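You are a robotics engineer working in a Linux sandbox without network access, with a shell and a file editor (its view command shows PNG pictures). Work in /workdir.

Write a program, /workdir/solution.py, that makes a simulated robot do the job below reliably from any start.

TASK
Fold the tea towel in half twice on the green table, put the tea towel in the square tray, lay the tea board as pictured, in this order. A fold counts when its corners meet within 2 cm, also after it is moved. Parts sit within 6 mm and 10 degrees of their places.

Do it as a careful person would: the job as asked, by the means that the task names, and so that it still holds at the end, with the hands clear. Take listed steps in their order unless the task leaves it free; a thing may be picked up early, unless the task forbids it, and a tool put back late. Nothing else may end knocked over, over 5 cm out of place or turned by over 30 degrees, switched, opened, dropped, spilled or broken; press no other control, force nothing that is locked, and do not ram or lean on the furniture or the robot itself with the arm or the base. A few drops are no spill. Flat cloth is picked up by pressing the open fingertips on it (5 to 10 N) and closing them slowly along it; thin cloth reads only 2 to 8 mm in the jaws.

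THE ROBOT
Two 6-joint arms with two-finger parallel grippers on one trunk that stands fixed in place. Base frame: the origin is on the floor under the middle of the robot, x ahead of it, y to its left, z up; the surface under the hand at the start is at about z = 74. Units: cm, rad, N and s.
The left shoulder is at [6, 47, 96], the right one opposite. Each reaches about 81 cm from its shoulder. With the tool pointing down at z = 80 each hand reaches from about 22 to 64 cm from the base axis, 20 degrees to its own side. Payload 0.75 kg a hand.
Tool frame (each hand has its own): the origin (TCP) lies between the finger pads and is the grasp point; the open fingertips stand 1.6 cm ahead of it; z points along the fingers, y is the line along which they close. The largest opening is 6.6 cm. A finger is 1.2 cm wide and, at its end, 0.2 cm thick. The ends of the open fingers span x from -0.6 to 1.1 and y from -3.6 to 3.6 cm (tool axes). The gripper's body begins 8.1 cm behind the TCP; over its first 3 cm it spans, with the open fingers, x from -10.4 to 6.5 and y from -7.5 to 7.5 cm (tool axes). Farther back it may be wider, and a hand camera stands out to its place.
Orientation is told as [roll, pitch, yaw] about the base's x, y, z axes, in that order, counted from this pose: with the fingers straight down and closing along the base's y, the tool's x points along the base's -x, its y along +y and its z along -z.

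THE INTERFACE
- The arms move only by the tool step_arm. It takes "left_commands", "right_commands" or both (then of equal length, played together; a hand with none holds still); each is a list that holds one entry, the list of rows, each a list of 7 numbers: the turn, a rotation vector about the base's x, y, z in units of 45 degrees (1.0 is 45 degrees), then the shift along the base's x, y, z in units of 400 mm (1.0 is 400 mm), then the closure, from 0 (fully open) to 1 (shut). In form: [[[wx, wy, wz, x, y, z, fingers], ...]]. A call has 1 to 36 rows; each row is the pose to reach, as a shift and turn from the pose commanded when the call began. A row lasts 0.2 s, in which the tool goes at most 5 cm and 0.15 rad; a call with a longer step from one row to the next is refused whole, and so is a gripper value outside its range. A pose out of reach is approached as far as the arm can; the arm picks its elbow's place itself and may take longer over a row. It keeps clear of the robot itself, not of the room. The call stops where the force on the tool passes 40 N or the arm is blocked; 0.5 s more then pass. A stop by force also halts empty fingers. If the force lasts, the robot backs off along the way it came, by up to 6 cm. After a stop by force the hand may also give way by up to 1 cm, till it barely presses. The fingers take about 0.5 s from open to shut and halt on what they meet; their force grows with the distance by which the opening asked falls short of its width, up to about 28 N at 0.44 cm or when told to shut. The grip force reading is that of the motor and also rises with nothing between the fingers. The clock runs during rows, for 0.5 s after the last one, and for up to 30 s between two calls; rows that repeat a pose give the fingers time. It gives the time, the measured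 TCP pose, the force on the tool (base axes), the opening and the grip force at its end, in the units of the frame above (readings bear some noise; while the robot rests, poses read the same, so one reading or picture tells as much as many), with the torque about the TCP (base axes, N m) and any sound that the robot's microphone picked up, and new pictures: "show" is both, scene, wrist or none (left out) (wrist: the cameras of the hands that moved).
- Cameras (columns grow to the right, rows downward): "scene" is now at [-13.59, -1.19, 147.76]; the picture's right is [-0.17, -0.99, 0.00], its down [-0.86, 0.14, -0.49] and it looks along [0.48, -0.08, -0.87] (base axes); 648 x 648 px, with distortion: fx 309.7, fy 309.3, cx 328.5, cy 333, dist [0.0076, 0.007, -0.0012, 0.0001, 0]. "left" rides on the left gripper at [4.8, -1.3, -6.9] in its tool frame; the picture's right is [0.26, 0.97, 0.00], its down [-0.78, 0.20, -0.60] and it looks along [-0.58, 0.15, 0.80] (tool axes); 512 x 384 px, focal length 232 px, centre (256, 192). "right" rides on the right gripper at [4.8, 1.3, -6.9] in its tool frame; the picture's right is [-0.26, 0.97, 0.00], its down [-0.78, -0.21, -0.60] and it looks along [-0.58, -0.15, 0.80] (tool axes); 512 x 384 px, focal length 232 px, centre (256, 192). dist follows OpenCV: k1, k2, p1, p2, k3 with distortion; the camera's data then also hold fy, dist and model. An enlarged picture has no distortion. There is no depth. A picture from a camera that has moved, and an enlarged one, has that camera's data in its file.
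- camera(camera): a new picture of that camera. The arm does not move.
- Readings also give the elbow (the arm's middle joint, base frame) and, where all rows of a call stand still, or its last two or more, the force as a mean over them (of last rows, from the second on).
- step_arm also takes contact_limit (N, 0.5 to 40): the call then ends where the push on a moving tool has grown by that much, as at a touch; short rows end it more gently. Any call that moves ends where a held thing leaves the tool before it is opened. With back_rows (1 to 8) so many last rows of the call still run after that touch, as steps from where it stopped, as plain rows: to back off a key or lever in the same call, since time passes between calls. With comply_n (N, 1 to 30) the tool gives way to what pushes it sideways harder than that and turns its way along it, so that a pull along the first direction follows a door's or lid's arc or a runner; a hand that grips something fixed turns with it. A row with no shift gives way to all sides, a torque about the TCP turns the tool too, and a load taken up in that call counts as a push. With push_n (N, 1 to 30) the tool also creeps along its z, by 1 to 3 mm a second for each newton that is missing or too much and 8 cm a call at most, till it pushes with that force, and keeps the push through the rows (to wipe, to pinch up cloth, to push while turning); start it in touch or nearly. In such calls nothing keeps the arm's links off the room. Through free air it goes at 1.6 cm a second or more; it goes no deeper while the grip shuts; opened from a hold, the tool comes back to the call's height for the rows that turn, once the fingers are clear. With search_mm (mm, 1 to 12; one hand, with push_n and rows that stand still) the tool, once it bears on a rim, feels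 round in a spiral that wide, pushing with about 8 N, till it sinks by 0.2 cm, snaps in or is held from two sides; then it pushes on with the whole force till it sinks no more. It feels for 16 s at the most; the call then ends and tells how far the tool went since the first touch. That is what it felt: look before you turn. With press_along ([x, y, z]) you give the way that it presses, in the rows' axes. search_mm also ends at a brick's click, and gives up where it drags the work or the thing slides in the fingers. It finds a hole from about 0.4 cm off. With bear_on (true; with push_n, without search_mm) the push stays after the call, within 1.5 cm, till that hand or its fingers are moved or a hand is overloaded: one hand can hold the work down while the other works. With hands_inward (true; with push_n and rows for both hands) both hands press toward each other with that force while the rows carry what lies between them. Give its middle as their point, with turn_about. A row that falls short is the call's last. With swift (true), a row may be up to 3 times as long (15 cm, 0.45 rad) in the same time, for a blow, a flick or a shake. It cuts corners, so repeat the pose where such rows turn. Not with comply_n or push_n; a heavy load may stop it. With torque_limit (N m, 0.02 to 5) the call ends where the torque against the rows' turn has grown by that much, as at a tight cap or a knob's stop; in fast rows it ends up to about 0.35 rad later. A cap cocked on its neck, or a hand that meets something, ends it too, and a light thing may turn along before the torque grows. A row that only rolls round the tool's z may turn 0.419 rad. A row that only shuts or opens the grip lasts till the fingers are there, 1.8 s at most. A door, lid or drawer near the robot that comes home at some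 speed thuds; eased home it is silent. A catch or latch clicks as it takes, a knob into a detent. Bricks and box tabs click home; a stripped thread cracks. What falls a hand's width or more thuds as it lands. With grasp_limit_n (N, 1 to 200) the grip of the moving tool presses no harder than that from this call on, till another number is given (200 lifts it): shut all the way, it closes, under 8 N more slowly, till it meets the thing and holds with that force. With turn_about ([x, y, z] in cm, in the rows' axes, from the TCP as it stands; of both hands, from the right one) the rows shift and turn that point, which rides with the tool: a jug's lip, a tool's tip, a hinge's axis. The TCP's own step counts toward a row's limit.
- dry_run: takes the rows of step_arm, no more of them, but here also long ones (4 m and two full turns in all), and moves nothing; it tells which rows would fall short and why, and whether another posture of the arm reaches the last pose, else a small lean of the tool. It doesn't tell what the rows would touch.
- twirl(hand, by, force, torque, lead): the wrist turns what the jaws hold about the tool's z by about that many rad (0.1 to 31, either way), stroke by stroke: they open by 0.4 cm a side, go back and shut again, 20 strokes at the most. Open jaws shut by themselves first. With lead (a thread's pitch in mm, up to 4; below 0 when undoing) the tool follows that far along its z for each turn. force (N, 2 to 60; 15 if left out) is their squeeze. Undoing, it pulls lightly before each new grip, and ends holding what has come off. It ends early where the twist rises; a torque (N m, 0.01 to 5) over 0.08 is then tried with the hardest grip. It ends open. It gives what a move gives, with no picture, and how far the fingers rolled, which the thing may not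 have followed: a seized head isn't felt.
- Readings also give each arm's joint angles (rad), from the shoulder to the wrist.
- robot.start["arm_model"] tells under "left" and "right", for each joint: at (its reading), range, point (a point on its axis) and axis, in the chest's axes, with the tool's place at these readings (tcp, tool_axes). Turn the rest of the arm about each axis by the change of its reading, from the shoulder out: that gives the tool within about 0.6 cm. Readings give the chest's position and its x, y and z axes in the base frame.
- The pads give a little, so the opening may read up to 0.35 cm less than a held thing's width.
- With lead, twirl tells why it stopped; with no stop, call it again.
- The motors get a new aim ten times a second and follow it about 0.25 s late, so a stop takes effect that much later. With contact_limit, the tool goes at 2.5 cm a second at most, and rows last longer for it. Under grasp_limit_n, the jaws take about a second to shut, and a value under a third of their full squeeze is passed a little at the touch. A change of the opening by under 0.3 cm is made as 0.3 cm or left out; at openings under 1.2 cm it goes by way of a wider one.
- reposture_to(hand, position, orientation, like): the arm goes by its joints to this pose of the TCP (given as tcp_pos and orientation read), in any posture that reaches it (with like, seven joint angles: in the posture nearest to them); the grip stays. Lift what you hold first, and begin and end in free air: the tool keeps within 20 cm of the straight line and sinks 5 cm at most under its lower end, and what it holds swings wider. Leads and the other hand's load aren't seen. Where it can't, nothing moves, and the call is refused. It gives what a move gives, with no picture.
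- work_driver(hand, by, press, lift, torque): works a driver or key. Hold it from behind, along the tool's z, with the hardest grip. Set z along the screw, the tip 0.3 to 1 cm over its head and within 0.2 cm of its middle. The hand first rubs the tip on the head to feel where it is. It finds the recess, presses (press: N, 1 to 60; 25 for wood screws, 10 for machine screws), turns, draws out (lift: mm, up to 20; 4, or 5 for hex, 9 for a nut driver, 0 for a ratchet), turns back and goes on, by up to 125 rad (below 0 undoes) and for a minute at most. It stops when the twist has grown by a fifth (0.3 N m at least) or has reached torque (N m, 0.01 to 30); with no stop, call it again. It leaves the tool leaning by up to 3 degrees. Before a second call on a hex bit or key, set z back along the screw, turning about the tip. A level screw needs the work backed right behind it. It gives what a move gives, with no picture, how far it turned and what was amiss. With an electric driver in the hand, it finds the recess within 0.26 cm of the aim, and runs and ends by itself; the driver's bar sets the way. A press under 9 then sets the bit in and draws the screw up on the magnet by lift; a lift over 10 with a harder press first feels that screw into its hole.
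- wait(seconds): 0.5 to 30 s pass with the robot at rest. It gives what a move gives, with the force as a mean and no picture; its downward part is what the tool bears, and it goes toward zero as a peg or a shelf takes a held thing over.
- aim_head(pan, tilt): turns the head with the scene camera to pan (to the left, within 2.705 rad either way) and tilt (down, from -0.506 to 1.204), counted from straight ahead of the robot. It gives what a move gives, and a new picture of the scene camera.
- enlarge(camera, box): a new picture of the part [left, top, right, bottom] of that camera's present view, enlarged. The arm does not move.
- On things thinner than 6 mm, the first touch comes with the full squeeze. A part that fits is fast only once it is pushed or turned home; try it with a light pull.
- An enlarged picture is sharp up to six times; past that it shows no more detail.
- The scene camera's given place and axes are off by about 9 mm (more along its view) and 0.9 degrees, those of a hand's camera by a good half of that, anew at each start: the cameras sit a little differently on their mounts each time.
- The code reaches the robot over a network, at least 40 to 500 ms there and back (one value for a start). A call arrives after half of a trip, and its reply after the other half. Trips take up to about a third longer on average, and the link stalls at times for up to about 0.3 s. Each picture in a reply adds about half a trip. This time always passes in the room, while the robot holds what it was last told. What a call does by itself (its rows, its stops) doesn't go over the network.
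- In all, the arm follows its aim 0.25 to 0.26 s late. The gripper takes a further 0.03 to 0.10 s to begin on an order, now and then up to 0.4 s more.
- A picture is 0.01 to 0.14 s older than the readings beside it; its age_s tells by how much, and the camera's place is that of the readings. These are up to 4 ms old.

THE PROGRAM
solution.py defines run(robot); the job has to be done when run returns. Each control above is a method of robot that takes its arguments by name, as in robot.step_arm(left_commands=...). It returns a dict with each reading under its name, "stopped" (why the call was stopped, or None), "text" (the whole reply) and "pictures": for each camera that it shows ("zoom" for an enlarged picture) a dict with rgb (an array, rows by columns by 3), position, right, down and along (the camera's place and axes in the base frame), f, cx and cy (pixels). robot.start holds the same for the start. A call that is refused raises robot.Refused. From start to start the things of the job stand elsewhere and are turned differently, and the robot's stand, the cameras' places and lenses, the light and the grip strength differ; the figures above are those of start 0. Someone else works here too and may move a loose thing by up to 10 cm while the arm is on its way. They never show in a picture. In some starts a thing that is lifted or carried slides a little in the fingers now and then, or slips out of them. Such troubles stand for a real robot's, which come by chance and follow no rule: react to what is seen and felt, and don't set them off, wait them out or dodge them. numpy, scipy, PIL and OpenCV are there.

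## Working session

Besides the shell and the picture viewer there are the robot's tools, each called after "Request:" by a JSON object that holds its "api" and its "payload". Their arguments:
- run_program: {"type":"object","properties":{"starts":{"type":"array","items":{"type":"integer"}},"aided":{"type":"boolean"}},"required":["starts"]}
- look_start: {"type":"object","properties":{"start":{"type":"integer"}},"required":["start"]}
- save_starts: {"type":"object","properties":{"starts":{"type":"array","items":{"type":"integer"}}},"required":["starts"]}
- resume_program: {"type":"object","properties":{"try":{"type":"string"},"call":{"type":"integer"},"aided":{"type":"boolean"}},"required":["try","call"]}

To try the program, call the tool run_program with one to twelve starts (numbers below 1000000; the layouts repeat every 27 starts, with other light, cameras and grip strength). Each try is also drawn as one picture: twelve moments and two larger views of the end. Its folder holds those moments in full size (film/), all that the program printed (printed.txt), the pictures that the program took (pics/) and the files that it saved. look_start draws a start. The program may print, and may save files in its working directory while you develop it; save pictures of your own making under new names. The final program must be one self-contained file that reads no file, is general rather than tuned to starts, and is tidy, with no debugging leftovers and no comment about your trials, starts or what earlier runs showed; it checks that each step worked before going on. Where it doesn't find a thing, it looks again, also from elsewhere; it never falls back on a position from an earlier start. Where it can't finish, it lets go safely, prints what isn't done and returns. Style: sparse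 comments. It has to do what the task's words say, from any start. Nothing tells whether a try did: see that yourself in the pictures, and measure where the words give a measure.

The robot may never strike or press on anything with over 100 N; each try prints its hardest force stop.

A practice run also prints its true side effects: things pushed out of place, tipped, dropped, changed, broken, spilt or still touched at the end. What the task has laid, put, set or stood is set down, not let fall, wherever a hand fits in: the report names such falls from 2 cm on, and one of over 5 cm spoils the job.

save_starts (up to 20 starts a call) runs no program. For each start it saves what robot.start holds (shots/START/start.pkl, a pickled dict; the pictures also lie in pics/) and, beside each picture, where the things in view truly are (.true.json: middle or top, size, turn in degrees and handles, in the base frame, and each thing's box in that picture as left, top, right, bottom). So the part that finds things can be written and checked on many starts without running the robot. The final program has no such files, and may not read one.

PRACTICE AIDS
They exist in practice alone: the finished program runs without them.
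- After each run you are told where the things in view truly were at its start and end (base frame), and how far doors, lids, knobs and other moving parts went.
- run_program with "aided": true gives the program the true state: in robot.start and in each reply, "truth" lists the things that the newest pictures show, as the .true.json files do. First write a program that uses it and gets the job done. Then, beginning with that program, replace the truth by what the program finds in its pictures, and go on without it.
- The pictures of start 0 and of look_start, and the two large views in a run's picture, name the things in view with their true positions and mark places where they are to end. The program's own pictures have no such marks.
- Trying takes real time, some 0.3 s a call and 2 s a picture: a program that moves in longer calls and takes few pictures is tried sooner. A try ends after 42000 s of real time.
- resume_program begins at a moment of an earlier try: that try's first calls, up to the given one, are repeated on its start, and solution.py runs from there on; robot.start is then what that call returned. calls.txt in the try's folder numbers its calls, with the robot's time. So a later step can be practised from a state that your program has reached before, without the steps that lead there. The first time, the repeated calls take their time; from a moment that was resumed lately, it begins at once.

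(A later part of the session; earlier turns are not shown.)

```bash
cd /workdir; cat src/h_folder.py
```

```text
# ---------------------------------------------------------------- handling the towel

PAD = np.array([0.5, 0.0, TIP])
SIDE = {"left": 1, "right": -1}
AHEAD = np.array([1.0, 0.0])
PRESSING = {"press_along": [0, 0, -1]}
PITCHES = np.radians([0, 12, 22, 30, 36, 42, 48, 54, -12, -22, -30])
END_PITCHES = np.radians([32, 36, 40, 44])
HEM = 3.0


def touching(point, axes):
    return point - axes @ PAD, axes


def holding(hand, xy, height, yaw, lean=np.zeros(2)):
    """The pose with the fingertips at a point, leant along a vector and as much farther out as the reach needs."""
    point = at(xy, TABLE + height)
    leans = lean + np.arange(0, 1.3, 0.01)[:, None] * heading(bearing(hand, point))
    fingers = at(unit(leans) * np.sin(norm(leans))[:, None], -np.cos(norm(leans)))
    stretch = norm(point - (HAND_LENGTH + TIP) * fingers - SHOULDER[hand])
    lean = leans[np.argmin(np.maximum(stretch, 57.0))]
    return touching(point, tool(yaw, norm(lean), angle_of(lean)))


def hand_gap(step):
    left, right = (position + gripper_points(4.0)[0] @ axes.T for position, axes in step.values())
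    return cdist(left, right).min()


def inward_lean(span):
    """How far two hands have to lean toward each other to pinch a span apart without touching."""
    return np.clip(1.0 - 0.034 * span, 0.25, 0.75)


def blend(first, last, part):
    return first + part * (last - first)


@dataclass
class Grip:
    """A place to pinch the cloth. The fingers close across the yaw and lean along it."""
    xy: np.ndarray
    yaw: float
    pitch: float = 0.0
    tilt: float = 0.0

    def pose(self, height=0.0):
        axes = turn(self.tilt * at(heading(self.yaw), 0.0)) @ tool(self.yaw, self.pitch, self.yaw)
        return touching(at(self.xy, TABLE + height + 0.6 * abs(np.sin(self.pitch))), axes)

    @property
    def lean(self):
        return self.pitch * heading(self.yaw)


def poses(grips, height=0.0):
    return {hand: grip.pose(height) for hand, grip in grips.items()}


class Folder:
    """Spreads the towel, folds it twice and lays it in the tray."""

    def __init__(self, rig, scene, porter):
        self.rig, self.scene, self.porter = rig, scene, porter
        self.place = scene.folding_place()
        self.home = self.place - 2.3 * AHEAD
        self.room = None

    def prepare(self):
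        """Look over the table, clear the folding place and see how the towel lies."""
        self.scene.survey()
        self.porter.clear(within(at(self.place, 0.0), FOLDING_SIZE, MAP.xy))
        self.room = Room(self.scene.heights(towel=0))
        if not self.scene.towel.any():
            raise Trouble("the towel is not in sight")
        return self.look(MAP.outline(self.scene.towel))

    def look(self, points, margin=3.0, floor=TABLE):
        view = self.rig.look("scene", at(points, floor), margin)
        middle = (np.min(points, 0) + np.max(points, 0)) / 2
        return Cloth(view, middle, floor, grown(self.scene.pixels_of_things(view), 3), self.scene.ground)

    def effort(self, steps, opening=4.0):
        """What a series of poses of one or both hands costs; infinite if one is blocked or out of reach."""
        worst = max(strain(hand, *pose) for step in steps for hand, pose in step.items())
        if worst > 1:
            return np.inf
        spare = min(self.room.spare(*pose, opening) for step in steps for pose in step.values())
        gap = min(hand_gap(step) for step in steps) if len(steps[0]) == 2 else np.inf
        if spare < 0.1 or gap < 2.4:
            return np.inf
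        return 1.5 * worst ** 2 + 3 * max(0, 1 - spare) + 0.5 * max(0, 4 - gap)

    def grips_at(self, hand, xy, yaw, turns=(0.0,)):
        """The ways to pinch at a point with their costs, the best first."""
        grips = [(Grip(xy, yaw + turned, pitch), 1.5 * abs(turned) + abs(pitch)) for turned in turns for pitch in PITCHES]
        ways = [(cost + self.effort([{hand: grip.pose()}]), grip) for grip, cost in grips]
        return sorted((way for way in ways if way[0] < np.inf), key=lambda way: way[0])

    def follow(self, steps, **options):
        """Go through poses; tells whether that went undisturbed."""
        return not self.rig.move({hand: [(*step[hand], None) for step in steps] for hand in steps[0]}, **options)

    def tips(self, hand):
        position, axes = self.rig.pose(hand)
        return position + axes @ PAD

    def holds(self, hand):
        return self.rig.closure[hand] == 1 and 0.08 < self.rig.opening(hand) < 2.0

    def hover(self, grips, width):
        self.rig.move({hand: [(*grip.pose(15), width), (*grip.pose(4), None)] for hand, grip in grips.items()})

    def press(self, grips, push):
        """Bring the fingertips down on the cloth; tells whether nothing was in the way."""
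        if not all(self.follow([poses(grips, height)], rows=2) for height in (2, 0.7)):
            return False
        self.rig.move({hand: [(None, None, None)] for hand in grips}, rows=5, push_n=push, **PRESSING)
        return True

    def pinch(self, grips, width, push=6.0, sweep=np.zeros(2)):
        """Press the open fingertips on the cloth and close them, moving by sweep meanwhile."""
        rig = self.rig
        self.hover(grips, width)
        empty = grips
        for attempt in range(3):
            if not self.press(empty, push + attempt):
                return False
            rig.move({hand: [(rig.position(hand) + at(sweep, 0.0), None, 0.0)] for hand in empty},
                     rows=6, push_n=push + attempt, grasp_limit_n=200, **PRESSING)
            empty = {hand: grip for hand, grip in empty.items() if not self.holds(hand)}
            if not empty or sweep.any():
                break
            rig.move({hand: [(rig.position(hand) + 3 * UP, None, None), (None, None, width + 0.4 * (attempt + 1))]
                      for hand in empty}, rows=2)
        return not empty

    def release(self, hands, width=3.0, sweep=np.zeros(2)):
        """Open the fingers, moving by sweep meanwhile, and take the hands away."""
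        rig = self.rig
        dips = {hand: width / 2 * abs(rig.axes(hand)[2, 1]) for hand in hands}
        rig.move({hand: [(rig.position(hand) + at(sweep, dips[hand]), None, width)] for hand in hands}, rows=4)
        rig.move({hand: [(rig.position(hand) + 3 * UP - 3 * rig.axes(hand)[:, 2], None, None)] for hand in hands}, rows=2)
        rig.park()

    def put_down(self):
        """Lay down whatever the hands still hold, on the folding place."""
        rig = self.rig
        hands = [hand for hand in HANDS if self.holds(hand)]
        if len(hands) == 1 and self.tips(hands[0])[2] > TABLE + 8:
            rig.park([other(hands[0])])
            return self.trail(hands[0])
        if hands:
            rig.move({hand: [(rig.position(hand) - max(self.tips(hand)[2] - TABLE - 2, 0) * UP, None, None)]
                      for hand in hands}, speed=2.5)
        return self.release(HANDS)

    # ------------------------------------------------------------ spreading

    def trail(self, hand):
        """Let the towel hang from one hand and draw it out across the folding place."""
        yaw = bearing(hand, self.place)
        lift = [{hand: holding(hand, blend(self.tips(hand)[:2], self.place, 0.7), 33, yaw)}]
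        strokes = [[{hand: holding(hand, self.place + along * direction, height, yaw)}
                    for along, height in ((-12, 38), (-12, 38), (-9, 29), (-1, 19), (7, 9), (11, 4), (11, 1.5))]
                   for direction in heading(np.arange(0.4, 6.3, np.pi / 4))]
        if self.follow(lift, speed=3):
            self.follow(min(strokes, key=self.effort), speed=2.2)
        self.release([hand])

    def spread_by_one(self, cloth, attempt):
        """Draw the towel out by a corner, or by what looks most like one."""
        ways = []
        for index, bend, match in cloth.tips:
            xy = cloth.outline[index] + (4.5 if match > 0.9 else 2.5) * left_of(cloth.tangents[index])
            for hand in HANDS:
                for cost, grip in self.grips_at(hand, xy, bearing(hand, xy), (0.0, -0.6, 0.6))[:1]:
                    ways.append((0.1 * cost - match - 0.1 * bend - 0.3 * (match > 0.9), hand, grip))
        if not ways:
            raise Trouble("the towel is out of reach")
        _, hand, grip = sorted(ways, key=lambda way: way[0])[attempt % 3 % len(ways)]
        if self.pinch({hand: grip}, 3.6):
            above = holding(hand, blend(grip.xy, cloth.middle, 0.6), 18, grip.yaw, grip.lean)
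            self.follow([{hand: grip.pose(4)}, {hand: above}], speed=2.5)
        self.put_down()

    def hanging(self, ahead, height, span):
        """Both hands holding the towel across the folding place, some way ahead of its middle."""
        return {hand: holding(hand, self.place + [ahead, side * span / 2], height, -side * np.pi / 2,
                              [0, -side * inward_lean(span)]) for hand, side in SIDE.items()}

    def lifting(self, grips, middle):
        """From the pinches up to where the towel hangs free, across the folding place."""
        centre = (grips["left"].xy + grips["right"].xy) / 2
        chord = grips["left"].xy - grips["right"].xy
        span, spin = norm(chord) - 0.6, wrap(np.pi / 2 - angle_of(chord))
        steps = [poses(grips, 3)]
        for xy, height, part in ((blend(centre, middle, 0.3), 10, 0.05), (blend(centre, middle, 0.7), 18, 0.2),
                                 (blend(middle, self.place, 0.2), 24, 0.4), (blend(middle, self.place, 0.5), 28, 0.6),
                                 (blend(middle, self.place, 0.8), 30, 0.8), (self.place, 30, 1.0)):
            across = heading(angle_of(chord) + part * spin)
            steps.append({})
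            for hand, side in SIDE.items():
                grip = grips[hand]
                yaw = grip.yaw + part * (spin + wrap(-side * np.pi / 2 - spin - grip.yaw))
                lean = blend(grip.lean, -side * inward_lean(span) * across, min(1, 2 * part))
                steps[-1][hand] = holding(hand, xy + side * span / 2 * across, height, yaw, lean)
        return steps

    def laying(self, span, sense):
        """The stroke that lays the hanging towel down, cut short where the hands do not reach; None if they never do."""
        stroke = ((-17, 30), (-17, 30), (-16, 27.5), (-12.5, 24.5), (-7.5, 21), (-1, 16.5), (5, 11.5), (9.5, 6.5),
                  (12, 3.5), (12, 0.9))
        for most in (17, 15, 12, 10, 8, 6, 4):
            nearer = min(17 - most, 2) * (sense < 0)
            steps = [self.hanging(min(sense * along - nearer, most), height, span) for along, height in stroke]
            if self.effort(steps, 3.0) < np.inf:
                return steps
        return None

    def plan_spreading(self, cloth):
        """The best way to lift the towel with both hands: the grips, the sense of the stroke, whether it is taut."""
        @cache
        def ways(hand, index, sector):
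            xy = cloth.outline[index] + 2.1 * left_of(cloth.tangents[index])
            return self.grips_at(hand, xy, sector * 0.05, (0.0, -0.25, 0.25, -0.5, 0.5))[:16]

        best, plan = -np.inf, None
        for worth, first, second, taut in islice(cloth.pairs(), 120):
            if worth < best + 2:
                break
            along = angle_of(cloth.outline[second] - cloth.outline[first])
            yaws = along + np.clip(wrap(angle_of(cloth.tangents[[first, second]]) - along), -0.5, 0.5) + [0, np.pi]
            for sense, hands in ((1, HANDS[::-1]), (-1, HANDS)):
                if sense * np.sin(along) < -0.2:
                    continue
                choices = [ways(hand, index, round(yaw / 0.05)) for hand, index, yaw in zip(hands, (first, second), yaws)]
                both = sorted(((a + b, dict(sorted(zip(hands, (one, two))))) for a, one in choices[0] for b, two in choices[1]),
                              key=lambda way: way[0])
                for cost, grips in islice((way for way in both if hand_gap(poses(way[1])) > 2.8), 3):
                    cost += self.effort(self.lifting(grips, cloth.middle), 0.5)
                    if worth - cost > best:
                        best, plan = worth - cost, (grips, sense, taut)
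        return plan

    def span(self):
        return norm(self.tips("left") - self.tips("right"))

    def stretch(self):
        """Draw the hands apart by turns till the cloth between them is taut."""
        for hand in HANDS * 4:
            before = self.span()
            if before > 24 or not all(map(self.holds, HANDS)):
                break
            self.rig.move({hand: [(None, None, None)]}, rows=6, push_n=2, press_along=[0, SIDE[hand], 0])
            if self.span() < before + 0.7:
                break

    def spread_by_two(self, cloth, grips, sense, taut):
        """Lift the towel with both hands and lay it down in one stroke that smooths it."""
        if self.pinch(grips, 3.4) and self.follow(self.lifting(grips, cloth.middle), speed=2.5, spin=0.1):
            if not taut:
                self.stretch()
            stroke = self.laying(self.span() - 0.8 * (not taut), sense)
            if stroke and all(map(self.holds, HANDS)) and self.follow(stroke, speed=2.2):
                return self.release(HANDS)
        return self.put_down()

    def lies_flat(self, cloth, leniency):
        if cloth.mask.sum() * cloth.grid.step ** 2 < 0.9 * TOWEL ** 2:
            return False
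        sides, stray, lack = cloth.flaws(TOWEL, TOWEL)
        return np.abs(sides).max() < 1.0 * leniency and stray < 0.8 * leniency and lack < 1.0 * leniency

    def spread(self):
        for attempt in range(12):
            cloth = self.prepare()
            if self.lies_flat(cloth, 1 + 0.15 * attempt):
                return cloth
            plan = self.plan_spreading(cloth)
            if plan:
                self.spread_by_two(cloth, *plan)
            else:
                self.spread_by_one(cloth, attempt)
        raise Trouble("the towel could not be spread")

    # ------------------------------------------------------------ folding

    def halving(self, grips, strip):
        """Lift the towel by its middle line, turn that to point ahead and lay both halves down to its left."""
        centre = (grips["left"].xy + grips["right"].xy) / 2
        chord = grips["right"].xy - grips["left"].xy

        def step(xy, height, part):
            yaw = blend(angle_of(chord), 0.0, part)
            return {hand: holding(hand, xy - side * (norm(chord) / 2 - 0.2) * heading(yaw), height, yaw,
                                  blend(grips[hand].lean, 0.4 * (side > 0) * heading(yaw), part))
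                    for hand, side in SIDE.items()}

        start = strip + [0, 9.5]
        lift = [step(centre, height, 0) for height in (3, 10, 16)]
        lift += [step(blend(centre, start, part), 16, part) for part in (*np.linspace(0.1, 1, 10), 1, 1)]
        stroke = ((8, 13), (2, 8.5), (-3, 4), (-6.5, 1.5), (-6.6, 0.7))
        return lift, [step(strip + [0, y], height, 1) for y, height in stroke]

    def fold_once(self, cloth):
        near_left, near_right, far_right, far_left = cloth.corners
        across = unit(near_right + far_right - near_left - far_left)
        grips = {}
        for hand, near, far in (("left", near_left, far_left), ("right", near_right, far_right)):
            inward = SIDE[hand] * across
            middle = cloth.stripe_edge((near + far) / 2, unit(far - near), inward)
            ways = self.grips_at(hand, middle + 1.5 * inward, angle_of(across))
            if not ways:
                return False
            grips[hand] = ways[0][1]
        plans = []
        for shift in np.arange(-8, 8.1, 2):
            strip = self.home + [0, shift]
            lift, lay = self.halving(grips, strip)
            later = min(self.effort([poses(self.end_grips(strip + SQUARE[1:3] * [TOWEL, TOWEL / 2], pitch))])
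                        for pitch in END_PITCHES)
            plans.append((self.effort([poses(grips)] + lift + lay, 3.0) + min(later, 20) + 0.05 * abs(shift), lift, lay))
        cost, lift, lay = min(plans, key=lambda plan: plan[0])
        if cost < np.inf and self.pinch(grips, 3.0) and self.follow(lift, speed=2.5, spin=0.09) and self.follow(lay, speed=1.5):
            self.release(HANDS)
            return True
        self.put_down()
        return False

    def end_grips(self, ends, pitch):
        """Grips on the near end of the halved towel; the outer fingers come down on the table and sweep up both layers."""
        across = unit(ends[0] - ends[1])
        xy = {"left": ends[0] - 3.0 * across, "right": ends[1] + 1.4 * across}
        return {hand: Grip(xy[hand] - (HEM - 2) * left_of(across), angle_of(-side * across), pitch, -side * 0.035)
                for hand, side in SIDE.items()}

    def fold_again(self, cloth):
        """Lift the halved towel by its near end, lay its far half down toward the robot and the near half on that."""
        ends = cloth.corners[:2]
        across = unit(ends[0] - ends[1])
        ahead = -left_of(across)
        cost, pitch = min((self.effort([poses(self.end_grips(ends, pitch))]) + pitch, pitch) for pitch in END_PITCHES)
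        grips = self.end_grips(ends, pitch)
        if cost == np.inf or not self.pinch(grips, 4.0, 8.0, 2.0 * ahead):
            self.release(HANDS)
            return False
        offsets = {hand: (self.tips(hand)[:2] - ends.mean(0)) @ across for hand in HANDS}

        def steps(origin, across, stroke):
            return [{hand: holding(hand, origin - along * left_of(across) + offsets[hand] * across, height,
                                   angle_of(-side * across), -side * pitch * across) for hand, side in SIDE.items()}
                    for along, height in stroke]

        origin, square = self.home * AHEAD + [-TOWEL / 2, ends[:, 1].mean()], left_of(AHEAD)
        going = self.follow(steps(ends.mean(0), across, ((4, 4), (13, 20)))
                            + steps(origin, square, ((13, 29.5), (0, 29.5), (0, 29.5), (0, 29.5))), speed=2.5)
        going = going and self.follow(steps(origin, square, ((0, 27), (4, 24), (11, 19.5), (19, 12.5))), speed=2)
        origin = origin + 2 * AHEAD
        for stroke in (((14.5, 10.5), (10.5, 9), (7, 6.5), (5.5, 4.5)), ((HEM, 2.5), (HEM - 0.5, 1.2))):
            if going:
                origin, across = self.near_end(origin)
                going = self.follow(steps(origin, across, stroke), speed=1.3)
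        if not going:
            self.put_down()
            return False
        self.release(HANDS, 4.0, 2.0 * left_of(across))
        return True

    def near_end(self, expected):
        """The middle and direction of the towel's near end, while the hands hold the other end above it."""
        cloth = self.look(expected + np.array([[-3.0, -8.0], [14.0, 8.0]]))
        point, outward = cloth.side(-AHEAD, -0.3, 0.3)
        across = -left_of(outward)
        depth = (point - cloth.outline) @ outward
        aside = (cloth.outline[(depth > 1.0) & (depth < 3.5)] - point) @ across
        return point + (aside.min() + aside.max()) / 2 * across, across

    # ------------------------------------------------------------ into the tray

    def carrying(self, hand, grip, corner, ahead, yaw):
        """Lift the folded towel by its corners and trail it into the tray, where it is to lie at a yaw."""
        spin = wrap(yaw - angle_of(ahead))
        turned = rz(spin)[:2, :2]
        taken = grip.xy + 2.3 * ahead
        inward = corner + TOWEL / 4 * (ahead - left_of(ahead)) - taken
        end = self.scene.tray[:2] - turned @ inward
        diagonal = unit(inward)
        start = end + 14.5 * turned @ diagonal
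        lift = [holding(hand, taken + along * diagonal, height, grip.yaw, grip.lean) for along, height in ((1, 3.5), (5, 11), (6, 24))]
        lift += [holding(hand, blend(taken + 6 * diagonal, start, part), 24, grip.yaw + part * spin, grip.lean * (1 - part))
                 for part in (0.2, 0.4, 0.6, 0.8, 1, 1, 1)]
        lay = [holding(hand, end + along * turned @ diagonal, height, grip.yaw + spin)
               for along, height in ((14.5, 17), (12, 13.5), (7.5, 9), (3, 4.5), (0, 3), (0, 1.6))]
        return [{hand: pose} for pose in lift], [{hand: pose} for pose in lay], turned @ ahead

    def to_tray(self, cloth):
        ends = cloth.corners[:2]
        across = unit(ends[0] - ends[1])
        ahead = -left_of(across)
        xy = ends[0] - 3.2 * across + 1.2 * ahead
        plans = []
        for hand in HANDS:
            for facing in (-1, 1):
                for cost, grip in self.grips_at(hand, xy, angle_of(facing * across))[:1]:
                    grip.tilt = 0.05 * facing
                    for quarter in range(4):
                        lift, lay, lying = self.carrying(hand, grip, ends[0], ahead, self.scene.tray[2] + quarter * np.pi / 2)
                        leaning = 1 + lay[-1][hand][1][2, 2]
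                        plans.append((cost + self.effort(lift + lay, 1.0) + 5 * leaning, hand, grip, lift, lay, lying))
        cost, hand, grip, lift, lay, lying = min(plans, key=lambda plan: plan[0], default=(np.inf,) * 6)
        if cost == np.inf:
            raise Trouble("there is no way to the tray")
        if self.pinch({hand: grip}, 4.6, 8.0, 2.3 * ahead) and self.follow(lift, speed=2.5) and self.follow(lay, speed=1.5):
            self.release([hand], 3.6, -1.8 * lying)
            return True
        self.put_down()
        return False
```

```bash
cd /workdir; cat src/g_cloth.py src/d_scene.py
```

```text
# ---------------------------------------------------------------- seeing the towel

TOWEL = 28.5
CHECK = 3.45
PACE = 0.25


def printed(u, v):
    """How dark the checks are at places on the towel, counted from its white corner."""
    first, second = (np.clip(0.5 + (0.775 - np.abs((w + 0.45) % CHECK - CHECK / 2)) / 0.2, 0, 1) for w in (u, v))
    return first + second + 1.2 * first * second


def standardised(samples):
    return unit(samples - samples.mean(-1, keepdims=True))


def patch(along, across, step=0.2):
    return Grid((along[0], across[0]), (along[1] + 0.01, across[1] + 0.01), step).xy.reshape(-1, 2)


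def left_of(direction):
    return np.stack([-direction[..., 1], direction[..., 0]], -1)


def crossing(first, second):
    """Where two lines meet, each given as a point and a normal."""
    return np.linalg.solve([first[1], second[1]], [first[0] @ first[1], second[0] @ second[1]])


class Cloth:
    """The towel seen from above: its outline, counter-clockwise, and where that is hem and corner."""

    def __init__(self, view, centre, floor, others, ground):
        self.grid = grid = Grid(centre[:2] - 30, centre[:2] + 30, 0.1)
        red, light, blue = np.moveaxis(grid.rectify(view, view.levels, floor + 0.1), -1, 0)
        self.ink = blue - red - light
        self.mask = towel_patch(view, grid, others, ground[MAP.index(grid.xy)], floor + 0.1)
        if not self.mask.any():
            raise Trouble("the towel is not in sight")
        contours = cv2.findContours(np.uint8(self.mask.T), cv2.RETR_EXTERNAL, cv2.CHAIN_APPROX_NONE)[0]
        points = grid.low + grid.step * max(contours, key=len)[::-1, 0]
        points = ndimage.gaussian_filter1d(points, 1.5, axis=0, mode="wrap")
        way = np.cumsum(norm(points - np.roll(points, 1, 0)))
        self.outline = np.stack([np.interp(np.arange(way[0], way[-1], PACE), way, v) for v in points.T], 1)
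        self.tangents = unit(ndimage.gaussian_filter1d(self.outline, 1 / PACE, axis=0, order=1, mode="wrap"))
        self.middle = grid.xy[self.mask].mean(0)

    def likeness(self, origins, directions, points, patterns):
        """How well patches laid at origins along directions match each pattern, at best over small turns and shifts."""
        best = -1.0
        for angle in (-0.14, -0.07, 0.0, 0.07, 0.14):
            along = heading(angle_of(directions) + angle)[:, None]
            for shift in (-0.15, 0.0, 0.15):
                xy = origins[:, None] + points[:, :1] * along + (points[:, 1:] + shift) * left_of(along)
                seen = sample(self.ink, (xy - self.grid.low)[..., ::-1] / self.grid.step)
                best = np.maximum(best, standardised(seen) @ standardised(patterns).T)
        return best

    @cached_property
    def hems(self):
        """For each point of the outline, its likeness to the towel's white hem and to its blue one."""
        points = patch((-1.9, 1.9), (0.15, 2.95))
        u, v = points.T
        patterns = [printed(u + phase, depth) for depth in (v, TOWEL - v) for phase in np.arange(16) * CHECK / 16]
        return self.likeness(self.outline, self.tangents, points, np.array(patterns)).reshape(-1, 2, 16).max(-1)

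    @cached_property
    def tips(self):
        """The outline's sharp points as (index, turn of the outline there, likeness to a corner of the towel)."""
        arm = int(2.2 / PACE)
        onward, back = (unit(np.roll(self.outline, -k, 0) - self.outline) for k in (arm, -arm))
        bend = wrap(angle_of(onward) - angle_of(-back))
        index = np.flatnonzero((bend > 0.7) & (bend == ndimage.maximum_filter1d(bend, 2 * arm + 1, mode="wrap")))
        points = patch((0.15, 3.0), (0.15, 3.0))
        u, v = points.T
        patterns = np.array([printed(a, b) for a in (u, TOWEL - u) for b in (v, TOWEL - v)])
        along = heading(angle_of(onward + back)[index] - np.pi / 4)
        match = np.max([self.likeness(self.outline[index] + shift * along, along, points, patterns)
                        for shift in (-0.3, -0.15, 0.0)], (0, 2))
        return list(zip(index, bend[index], match))

    def pairs(self):
        """Pairs of outline points to lift the towel by, the best first: (worth, first, second, known to be taut).

        Points on a hem are better than points on a fold, and best if they lie on the same hem.
        """
        count, likeness, kind = len(self.outline), self.hems.max(1), self.hems.argmax(1)
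        corners, tips = (np.array([index for index, _, match in self.tips if match > least], int) for least in (0.9, 0.72))
        cramped = 4 - np.min(cdist(self.outline, self.outline[tips]), 1, initial=4)
        first, second = np.mgrid[:count:2, :count:2].reshape(2, -1)
        chord, steps = self.outline[second] - self.outline[first], (second - first) % count
        length, hem = norm(chord), np.clip((likeness - 0.72) / 0.18, 0, 1)
        askew = sum(np.abs(wrap(angle_of(self.tangents[index]) - angle_of(chord))) for index in (first, second))
        hemmed = np.cumsum(np.tile(likeness > 0.85, 2)) * PACE
        hemmed = hemmed[first + steps] - hemmed[first]
        same = ((kind[first] == kind[second]) & (steps * PACE < 27)
                & np.all((corners - first[:, None]) % count > steps[:, None], 1))
        straight = np.clip(1.2 - askew, 0, 1)
        alone = 5 * hem - 1.2 * cramped
        worth = (0.5 * np.minimum(length, 41 - length) + alone[first] + alone[second]
                 + same * hem[first] * hem[second] * (3 + straight * (5 + 0.3 * np.minimum(hemmed, 20))))
        worth[(length < 9) | (length > 26) | (2 * steps > count)] = -np.inf
        taut = same & (straight == 1) & (hemmed > length - 2)
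        while worth.max(initial=-np.inf) > -np.inf:
            best = np.argmax(worth)
            yield worth[best], first[best], second[best], taut[best]
            worth[np.abs(first - first[best]) + np.abs(second - second[best]) < 2.5 / PACE] = -np.inf

    def side(self, outward, low=-0.35, high=0.35):
        """A line along part of the side that faces a direction, as a point and its outward normal."""
        ahead, aside = self.outline @ outward, self.outline @ left_of(outward)
        share = (aside - aside.min()) / np.ptp(aside) - 0.5
        facing = (share > low) & (share < high) & (self.tangents @ left_of(outward) > 0.7)
        points = self.outline[facing & (ahead > np.max(ahead[facing], initial=-np.inf) - 3)]
        if len(points) < 6:
            raise Trouble("the towel has no straight side")
        dx, dy, x, y = cv2.fitLine(np.float32(points), cv2.DIST_L1, 0, 0.01, 0.01)[:, 0].astype(float)
        normal = np.array([dy, -dx])
        return np.array([x, y]), normal * np.sign(normal @ outward)

    @cached_property
    def corners(self):
        """Where the four sides meet: near left, near right, far right, far left."""
        yaw = wrap(4 * enclosing_box(self.outline)[0][2]) / 4
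        sides = [self.side(heading(yaw + quarter * np.pi / 2)) for quarter in (1, 2, 3, 0)]
        return np.array([crossing(sides[k], sides[(k + 1) % 4]) for k in range(4)])

    def flaws(self, width, length):
        """How far the sides differ from a rectangle's, how far the outline strays, and the worst lack at a corner."""
        corners = self.corners
        sides = np.roll(corners, -1, 0) - corners
        inside = np.min([(self.outline - corner) @ left_of(unit(side)) for corner, side in zip(corners, sides)], 0)
        lack = [norm(self.outline - corner).min() for corner in corners]
        return norm(sides) - [width, length, width, length], np.abs(inside).max(), max(lack)

    def stripe_edge(self, point, along, inward):
        """The border between two stripes nearest to a point of the hem."""
        shifts = np.arange(-0.7, 0.71, 0.05)
        xy = point + shifts[:, None, None] * along + np.arange(0.6, 4, 0.1)[:, None] * inward
        ahead, behind = (self.grid.read(self.ink, xy + way * along).mean(1) for way in (0.15, -0.15))
        return point + shifts[np.argmax(np.abs(ahead - behind))] * along


# ---------------------------------------------------------------- what stands where

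TRAY_SIZE = np.array([21.5, 21.5])
TRAY_FLOOR, TRAY_RIM, BOARD_RIM = TABLE + 0.5, TABLE + 3.0, TABLE + 2.2
SQUARE = np.array([[1.0, 1.0], [-1.0, 1.0], [-1.0, -1.0], [1.0, -1.0]]) / 2
FOLDING_SIZE = np.array([36.0, 33.0])
MAP = Grid(*WORK_AREA, 0.4)


def within(place, size, xy):
    return np.all(np.abs((xy[..., :2] - place[:2]) @ rz(place[2])[:2, :2]) <= size / 2, -1)


def enclosing_box(points):
    """Place (x, y, yaw) and size of the least rectangle round some points, with its shorter side first."""
    centre, size, degrees = cv2.minAreaRect(np.float32(points))
    return np.append(centre, np.radians(degrees + 90 * (size[0] > size[1]))), np.sort(size)


def wooden_box(view, size):
    grid = Grid(*WORK_AREA, 0.15)
    wood = grown(shrunk(grid.rectify(view, view.tones["wood"], TABLE + 1.3) > 0.5, 1), 1)
    labels, _ = ndimage.label(grown(wood, 3))
    for label in np.flatnonzero(np.bincount(labels[wood]) * grid.step ** 2 > 100):
        place, sides = enclosing_box(grid.outline(wood & (labels == label)))
        if np.all((sides > size - 1.5) & (sides < size + 3.5)):
            return place
    return None


def towel_patch(view, grid, others, ground, z):
    """The cells that the towel covers: its checks, and the white between them."""
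    cloth, blue, navy, lit = (ground & (grid.rectify(view, view.tones[tone] * ~others, z) > 0.5)
                              for tone in ("cloth", "blue", "navy", "lit"))
    checked = np.min([grid.ring_mean(mask, 0, 4.5) for mask in (navy, blue & ~navy & lit, cloth & ~blue)], 0)
    if checked.max() < 0.07:
        return np.zeros(grid.shape, bool)
    speck = 0.25 / grid.step
    near = grid.distance_to(grown(shrunk(blue, speck), speck)) < 2.2
    labels, _ = ndimage.label(near & shrunk(grown(cloth, speck), speck))
    totals = np.bincount(labels[checked > checked.max() / 2])
    return ndimage.binary_fill_holes(labels == 1 + np.argmax(totals[1:]))


class Scene:
    """The board, the tray, the tea things, the towel and whatever else is in the way, as last seen."""

    def __init__(self, rig, board, view):
        self.rig, self.board, self.tray = rig, board, None
        self.board_box = wooden_box(view, BOARD_SIZE)
        self.loose, self.laid = [], []
        self.study(view)

    def survey(self):
        self.rig.park()
        self.study(self.rig.calibrated("scene", self.rig.raw_panorama()))

    def study(self, view):
        self.view = view
        self.follow_board(wooden_box(view, BOARD_SIZE))
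        tray = wooden_box(view, TRAY_SIZE)
        self.tray = self.tray if tray is None else tray
        if self.tray is None:
            raise Trouble("the tray is not in sight")
        self.loose = []
        known = self.spot(view, *WORK_AREA)
        self.ground = self.table_top(view)
        self.towel = towel_patch(view, MAP, known, self.ground, TABLE + 0.3)
        for place, size, top in ((self.board, BOARD_SIZE, BOARD_RIM), (self.tray, TRAY_SIZE, TRAY_RIM)):
            box = on_board(place, SQUARE * (size + 0.6))
            known |= fill_hull(np.zeros(known.shape, np.uint8), view.project(np.r_[at(box, TABLE), at(box, top)])) > 0
        self.map_clutter(view, known)

    def follow_board(self, box):
        if box is None or self.board_box is None:
            return
        turned = wrap(2 * (box[2] - self.board_box[2])) / 2
        if norm(box[:2] - self.board_box[:2]) > 0.4 or abs(turned) > 0.03:
            motion = np.append(box[:2], turned)
            for thing in self.laid:
                thing.foot = on_board(motion, thing.foot - at(self.board_box, 0.0))
                thing.yaw += turned
            self.board = np.append(on_board(motion, self.board[:2] - self.board_box[:2]), self.board[2] + turned)
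            self.board_box = box

    def missing(self, kind):
        return kind.count - sum(thing.kind is kind for thing in self.loose + self.laid)

    def pixels_of_things(self, view):
        pixels = np.zeros(view.rgb.shape[:2], bool)
        for thing in self.laid + self.loose:
            pixels |= silhouette(view, thing) > 0
        return pixels

    def spot(self, view, low, high):
        """Add the things that a view shows and that are not known yet; gives the pixels of all known ones."""
        known = self.pixels_of_things(view)
        found = [thing for kind in KINDS if self.missing(kind) for thing in find(view, kind, low, high, TABLE)]
        for thing in found:
            thing.proof -= 0.15 * (thing.kind is LID)
        for thing in sorted(found, key=lambda thing: -thing.proof):
            pixels = silhouette(view, thing) > 0
            if thing.proof > 0.6 and self.missing(thing.kind) and known[pixels].mean() < 0.5:
                rim = thing.kind.rims[0][1]
                raised = at(view.on_plane(view.project(thing.foot + rim * UP), DECK + rim), DECK)
                if within(self.board, BOARD_SIZE, raised):
                    thing.foot = raised
                self.loose.append(thing)
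                known |= pixels
        return grown(known, 3)

    def table_top(self, view):
        green = shrunk(MAP.rectify(view, view.tones["green"] * view.tones["lit"], TABLE) > 0.5, 2)
        labels, _ = ndimage.label(green)
        green &= np.bincount(labels[green], minlength=labels.max() + 1)[labels] > 300
        top = np.argwhere(grown(green, 2) | within(self.board, BOARD_SIZE, MAP.xy))[:, ::-1]
        return fill_hull(np.zeros(MAP.shape, np.uint8), top) > 0

    def map_clutter(self, view, known):
        """The heights of unknown things, as far as their silhouettes allow."""
        strange = np.float32(grown(shrunk((view.tones["green"] == 0) & ~known, 2), 2))
        column = shrunk(self.ground, 3) & (MAP.rectify(view, view.tones["seen"], TABLE) > 0.5)
        rise = np.zeros(MAP.shape)
        for height in np.arange(0.3, 16):
            column &= MAP.rectify(view, 1 - strange, TABLE + height) < 0.5
            rise += column
        self.clutter = TABLE + np.where(grown(self.towel, 2), 0, np.where(rise > 15, 30, np.minimum(rise, 8)))

    def floor(self, xy):
        if within(self.board, BOARD_SIZE, xy):
            return DECK
        return TRAY_FLOOR if within(self.tray, TRAY_SIZE, xy) else TABLE

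    def heights(self, without=(), towel=4.0):
        heights = np.maximum(self.clutter, TABLE + self.towel * np.minimum(0.5 + MAP.distance_to(~self.towel), towel))
        for place, size, rim, floor in ((self.board, BOARD_SIZE, BOARD_RIM, DECK),
                                        (self.tray, TRAY_SIZE, TRAY_RIM, TRAY_FLOOR)):
            level = np.where(within(place, size - 1.8, MAP.xy), floor, rim)
            heights = np.maximum(heights, level * within(place, size, MAP.xy))
        for thing in self.loose + self.laid:
            if thing not in without:
                heights = np.maximum(heights, np.maximum(body_heights(thing), limb_heights(thing)))
        return heights

    def folding_place(self):
        """The middle of the patch of table that suits both hands best and needs the least clearing."""
        window = tuple(int(side / MAP.step) | 1 for side in FOLDING_SIZE[::-1])
        blocked = (self.heights(self.loose, towel=0) > TABLE) | ~self.ground
        cost = 300 * (1 - cv2.blur(np.float32(~blocked), window, borderType=cv2.BORDER_CONSTANT))
        cost += 0.2 * np.abs(MAP.xy[..., 0] - 44) + 0.1 * np.abs(MAP.xy[..., 1])
        for thing in self.loose:
            cost += 0.5 * within(at(thing.foot, 0.0), FOLDING_SIZE + 2 * thing.kind.span, MAP.xy)
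        return MAP.peak(-cv2.GaussianBlur(cost, (0, 0), 1.5))


def body_heights(thing):
    radii, heights = np.array(thing.kind.outline[::-1]).T
    widest = np.argmax(radii) + 1
    distance = norm(MAP.xy - thing.foot[:2])
    return (thing.foot[2] + np.interp(distance, radii[:widest], heights[:widest])) * (distance < radii.max())


def limb_heights(thing):
    limbs = thing.kind is POT and within(np.append(thing.foot[:2], thing.yaw), np.array([13.0, 1.2]), MAP.xy)
    return (thing.foot[2] + 5.3) * limbs * np.ones(MAP.shape)
```

```bash
cd /workdir; cat exp/dev.py exp/t3.py exp/e13.py; cat seq.py lg.sh off.py
```

```text
import pickle, time, sys
np.set_printoptions(linewidth=200,suppress=True,precision=2)
_log=open('log.txt','w'); _t0=time.time()
def log(*a): print(*a,file=_log,flush=True)
class Spy:
    def __init__(s,robot): s._r=robot; s.start=robot.start; s.Refused=robot.Refused; s.n=0; s.truth={}; s.t=0; s._note(robot.start)
    def _note(s,r):
        s.t=r.get('time_s',s.t)
        if r.get('truth'):
            s.things=r['truth']; s.truth.update({t['name']:t for t in r['truth']})
    def __getattr__(s,k):
        f=getattr(s._r,k)
        def g(**kw):
            r=f(**kw); s.n+=1; s._note(r)
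            if r.get('stopped'): log('   [call',s.n,'stopped]',r['stopped'][:90])
            return r
        return g
def say(rig,h,tag=''):
    l=rig.reading; p,R=rig.pose(h)
    log(f'#{rig.robot.n} t={rig.robot.t} rt={time.time()-_t0:.0f}',tag,h,p,lean_and_yaw(h,p,R),'F',l[h+'_ft_force'],'open',l[h+'_opening'],l[h+'_grip_force'])
_adj=adjust
def adjust(rig,s,b):
    b,m=_adj(rig,s,b); log('adjust',b,[c[0][0] for c in s],m); return b,m
def dump_cal(rig,board,**kw):
    pickle.dump(dict(errors=rig.errors,head=rig.head_errors,board=board,mount=rig.mount,lens=rig.lens['scene'].__dict__,**kw),open('calib.pkl','wb'))
import functools, traceback
def trace(cls,*names):
    for name in names:
        def wrapit(f,name=name):
            @functools.wraps(f)
            def g(self,*a,**k):
                def sh(x):
                    if isinstance(x,Thing): return f'{x.kind.name}{x.foot}y{x.yaw:.2f}p{x.proof:.2f}'
                    if isinstance(x,Kind): return x.name
                    if isinstance(x,Cloth): return ''
                    if isinstance(x,Plan): return f'<{x.hand} c{x.cost:.1f} l{np.degrees(x.lean):.0f} {np.degrees(x.taking):.0f}>{np.degrees(x.setting):.0f}>'
                    if isinstance(x,np.ndarray): return str(x) if x.size<9 else '.'
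                    if isinstance(x,(tuple,list)): return '('+','.join(map(sh,x))+')'
                    if callable(x): return 'f'
                    if isinstance(x,float): return f'{x:.2f}'
                    return str(x)[:60]
                rb=self.rig.robot; pre=' '.join(map(sh,a)); n0=rb.n
                r=f(self,*a,**k)
                log(f'#{n0}-{rb.n} t={rb.t} rt={time.time()-_t0:.0f} {name} {pre} -> {sh(r)}')
                return r
            return g
        setattr(cls,name,wrapit(getattr(cls,name)))
def begin(robot):
    robot=Spy(robot); rig=Rig(robot); rig.park(); rig.aim_head(-0.08,0.87); pano=rig.raw_panorama(); board=calibrate(rig,pano)
    scene=Scene(rig,board,rig.calibrated('scene',pano)); dump_cal(rig,board,pano=pano.__dict__)
    log('scene',board,scene.tray,[(t.kind.name,t.foot[:2],round(t.proof,2)) for t in scene.loose])
    b=robot.truth.get('bamboo tea board'); robot.gauge=np.array(b['centre'][:2])-board[:2] if b else np.zeros(2); log('gauge',robot.gauge)
    return robot,rig,scene
KN={'cup stand':'cup stand','cup':'celadon cup','pot':'small clay pot','infuser':'steel infuser','lid':'clay lid'}
def true_of(rig,scene,kind,foot):
    T=[t for t in getattr(rig.robot,'things',[]) if t['name']==KN[kind.name]]
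    if not T: return None
    t=min(T,key=lambda t:norm(np.array(t['centre'][:2])-foot[:2]))
    return np.r_[np.array(t['centre'][:2])-rig.robot.gauge,t['foot_top_z'][0]],t.get('tilt')
def watch_porter():
    trace(Porter,'approach','take','carry','lay','set_aside','search')
    for name in ('observe','in_hand'):
        def w(f,name=name):
            def g(self,hand,a,*b):
                r=f(self,hand,a,*b); kind=a if b else a.kind; exp=b[0] if b else a.foot; got=r if b else (r.foot if r else None)
                t=true_of(self.rig,self.scene,kind,exp)
                log(f'   #{self.rig.robot.n} {name} {kind.name} exp',exp,'seen-exp',None if got is None else got-exp,'true-exp',t and t[0]-exp,'tilt',t and t[1],'' if b or not r else f'proof {r.proof:.2f} yaw {r.yaw:.2f}','open',self.rig.opening(hand))
                return r
            return g
        setattr(Porter,name,w(getattr(Porter,name)))
    def wg(f):
        def g(self,hand,position=None,axes=None,opening=None,**k):
            r=f(self,hand,position,axes,opening,**k)
            if position is not None: log('      go',position,'err',self.position(hand)-position)
            return r
        return g
    Rig.go=wg(Rig.go)
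def final_report(rig,scene):
    rig.park(); rig.look('scene',at(scene.board,TABLE),22); T=rig.robot.things
    b=[t for t in T if 'tea board' in t['name']][0]; B=np.array([*b['centre'][:2],np.radians(b['yaw'])])
    for t in T:
        if t['name'] in KN.values():
            p=(np.array(t['centre'][:2])-B[:2])@rz(B[2])[:2,:2]; R=np.vstack([POT_RING,STAND_RINGS]); d=(p-R)[np.argmin(norm(p-R))]
            log('FINAL',t['name'],d,'off %.2f'%norm(d),t['foot_top_z'],'tilt',t['tilt'],'yaw',t['yaw']-b['yaw'] if 'pot' in t['name'] else '')
def save_state(rig,scene,name='state',**kw):
    d=dict(rig={k:v for k,v in rig.__dict__.items() if k not in('robot','reading','lens')},lens={k:dict(rgb=v.rgb,f=v.f,centre=v.centre,position=v.position,axes=v.axes) for k,v in rig.lens.items()},
      scene={k:v for k,v in scene.__dict__.items() if k not in('rig','view','loose','laid')},loose=[(KINDS.index(t.kind),t.foot,t.yaw,t.proof) for t in scene.loose],laid=[(KINDS.index(t.kind),t.foot,t.yaw,t.proof) for t in scene.laid],gauge=rig.robot.gauge,n=rig.robot.n,**kw)
    rig.reading=rig.robot.wait(seconds=0.5); d['n']=rig.robot.n
    pickle.dump(d,open(name+'.pkl','wb')); log('STATE',name,'call',rig.robot.n,'t',rig.robot.t)
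def load_state(robot,path):
    d=pickle.load(open(path,'rb')); robot=Spy(robot); robot.n=d['n']; robot.gauge=d['gauge']
    rig=Rig.__new__(Rig); rig.__dict__.update(d['rig']); rig.robot=robot; rig.reading=robot.start; rig.lens={k:View(**v) for k,v in d['lens'].items()}
    scene=Scene.__new__(Scene); scene.__dict__.update(d['scene']); scene.rig=rig
    scene.loose,scene.laid=[[Thing(KINDS[k],f,y,p) for k,f,y,p in d[n]] for n in('loose','laid')]
    return robot,rig,scene
def towel_truth(rig):
    t=rig.robot.truth['tea towel']; return np.array(t['own_corners'])-at(rig.robot.gauge,0.)
def snap(rig,c,tag='',margin=21,z=TABLE,cam='scene'):
    v=rig.look(cam,at(c,z),margin); t=rig.robot.truth.get('tea towel',{})
    cv2.imwrite(f's{rig.robot.n:03d}_{tag}.png',v.rgb[...,::-1]); pickle.dump(dict(f=v.f,centre=v.centre,position=v.position,axes=v.axes,green=v.green,corners=towel_truth(rig)),open(f's{rig.robot.n:03d}_{tag}.pkl','wb'))
    log(f'#{rig.robot.n} t={rig.robot.t} rt={time.time()-_t0:.0f} SNAP {tag}',np.round(towel_truth(rig),1).tolist(),'open',t.get('lies_open'),'top',t.get('top_z'),'jaws',[rig.opening(h) for h in HANDS]); return v
def watch_folder():
    trace(Folder,'spread_by_one','stretch','trail','put_down','fold_once','fold_again','to_tray','near_end','lies_flat')
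    def wrapm(name,after):
        f=getattr(Folder,name)
        def g(self,*a,**k):
            r=f(self,*a,**k); after(self,r,*a); return r
        setattr(Folder,name,g)
    def after_pinch(self,r,grips,*a):
        log(f'#{self.rig.robot.n} t={self.rig.robot.t} pinch',r,[(h,g.xy,round(np.degrees(g.yaw)),round(np.degrees(g.pitch)),'tip-aim',self.tips(h)-at(g.xy,TABLE),self.rig.opening(h)) for h,g in grips.items()])
    wrapm('pinch',after_pinch)
    def after_plan(self,r,cloth): log('   plan',round(float(next(cloth.pairs())[0]),1),r and r[1:])
    wrapm('stretch',lambda self,r:log('   span',round(self.span(),1),[self.rig.reading[h+'_ft_force'] for h in HANDS]))
    wrapm('plan_spreading',after_plan)
    def look(self,points,margin=3.0,floor=TABLE):
        rig=self.rig; view=rig.look("scene",at(points,floor),margin); t=rig.robot.truth.get('tea towel',{})
        n=f's{rig.robot.n:03d}'; cv2.imwrite(n+'.png',view.rgb[...,::-1]); tr=towel_truth(rig) if t else None
        pickle.dump(dict(f=view.f,centre=view.centre,position=view.position,axes=view.axes,green=view.green,corners=tr,floor=floor,ground=np.packbits(self.scene.ground),middle=(np.min(points,0)+np.max(points,0))/2,others=np.packbits(grown(self.scene.pixels_of_things(view),3))),open(n+'.pkl','wb'))
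        log(f'#{rig.robot.n} t={rig.robot.t} rt={time.time()-_t0:.0f} SNAP',None if tr is None else np.round(tr-[0,0,TABLE],1).tolist(),'top',t.get('top_z'))
        return Cloth(view,(np.min(points,0)+np.max(points,0))/2,floor,grown(self.scene.pixels_of_things(view),3),self.scene.ground)
    Folder.look=look
def flaws(cl,w,l):
    try: log('   flaws',cl.flaws(w,l),'corners',cl.corners.tolist() and np.round(cl.corners,1).tolist())
    except Trouble as e: log('   flaws',e)
def mism(rig):
    c=towel_truth(rig); return np.round(np.sort(cdist(c,c)[np.triu_indices(4,1)]),1).tolist()
def run(robot):
    robot,rig,scene=begin(robot); watch_folder(); trace(Porter,'set_aside')
    F=Folder(rig,scene,Porter(rig,scene)); log('zone',F.place)
    prep=F.prepare; k=[0]
    def prepare():
        cl=prep(); k[0]+=1; save_state(rig,scene,f'st{k[0]}',place=F.place); flaws(cl,TOWEL,TOWEL)
        if k[0]>5 and not F.lies_flat(cl,2.0): raise Trouble('enough')
        return cl
    F.prepare=prepare
    try:
        cl=F.spread(); print('flat after',k[0]-1)
        if F.fold_once(cl):
            k[0]=-10; cl=F.prepare(); flaws(cl,TOWEL/2,TOWEL); print('fold1',mism(rig))
            if F.fold_again(cl):
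                cl=F.prepare(); flaws(cl,TOWEL/2,TOWEL/2); print('fold2',mism(rig))
                F.to_tray(cl); snap(rig,scene.tray[:2],'tray',14); print('tray',mism(rig))
    except Trouble as e: print('trouble',e)
    except Exception: log(traceback.format_exc()); print('crash')
# seq.py RUN starts... : rows of top views of the snaps
from L import *
import sys
def snapcloth(f):
    d=pickle.load(open(f[:-4]+'.pkl','rb')); v=snapview(f); o=np.unpackbits(d['others'])[:v.rgb.shape[0]*v.rgb.shape[1]].reshape(v.rgb.shape[:2])>0
    g=np.unpackbits(d['ground'])[:MAP.xy[...,0].size].reshape(MAP.shape)>0 if 'ground' in d else np.ones(MAP.shape,bool)
    return v,Cloth(v,d['middle'],d['floor'],o,g)
def row(d,n,size=260,half=21,skip=0):
    ims=[]
    for f in sorted(glob.glob(d+'/s[0-9]*.png'))[skip:][:n]:
        v=snapview(f); c=v.corners.mean(0) if v.corners is not None else [44,0]
        im=top(v,c,half,2*half/size); im=cv2.resize(im,(size,size)); cv2.putText(im,d.split('start')[1]+':'+os.path.basename(f)[1:-4]+' (%.0f,%.0f)'%tuple(c[:2]),(3,14),0,.45,(255,255,0),1); ims.append(im)
    return np.hstack(ims+[np.zeros((size,size,3),np.uint8)]*(n-len(ims)))
if __name__=='__main__':
    n=int(os.environ.get('N',6)); save('pics/a.png',np.vstack([row(f'runs/{sys.argv[1]}_start{s}',n,int(os.environ.get('S',260)),int(os.environ.get('H',21)),int(os.environ.get('K',0))) for s in sys.argv[2:]]))
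#!/bin/bash
# lg.sh RUN start...
r=$1; shift
for s in "$@"; do echo == $s; grep -v -e adjust -e '^scene' -e gauge -e STATE -e set_aside -e lies_flat ${X:+-e "$X"} runs/${r}_start$s/log.txt | sed 's/array//g; s/np.float64//g; s/np.True_/T/; s/np.False_/F/; s/ rt=[0-9]*//; s/  */ /g' | cut -c1-${W:-200}; done
from seq import *
class R0:
    n=0;t=0
def offline(d,name):
    D=pickle.load(open(f'{d}/{name}.pkl','rb')); S=Scene.__new__(Scene); S.__dict__.update(D['scene']); S.loose,S.laid=[[Thing(KINDS[k],f,y,p) for k,f,y,p in D[n]] for n in('loose','laid')]
    F=Folder.__new__(Folder); F.scene=S; F.place=D['place']; F.home=F.place-2.3*AHEAD; F.room=Room(S.heights(towel=0)); F.rig=None
    f=[f for f in sorted(glob.glob(d+'/s[0-9]*.png')) if int(os.path.basename(f)[1:4])<D['n']][-1]
    v,cl=snapcloth(f); return F,v,cl
def why(F,steps,o=3.0):
    print('  strain',[round(float(max(strain(h,*p) for h,p in st.items())),1) for st in steps]); print('  spare',[round(float(min(F.room.spare(*p,o) for p in st.values())),1) for st in steps])
    if len(steps[0])==2: print('  gap',[round(float(hand_gap(st)),1) for st in steps])
```

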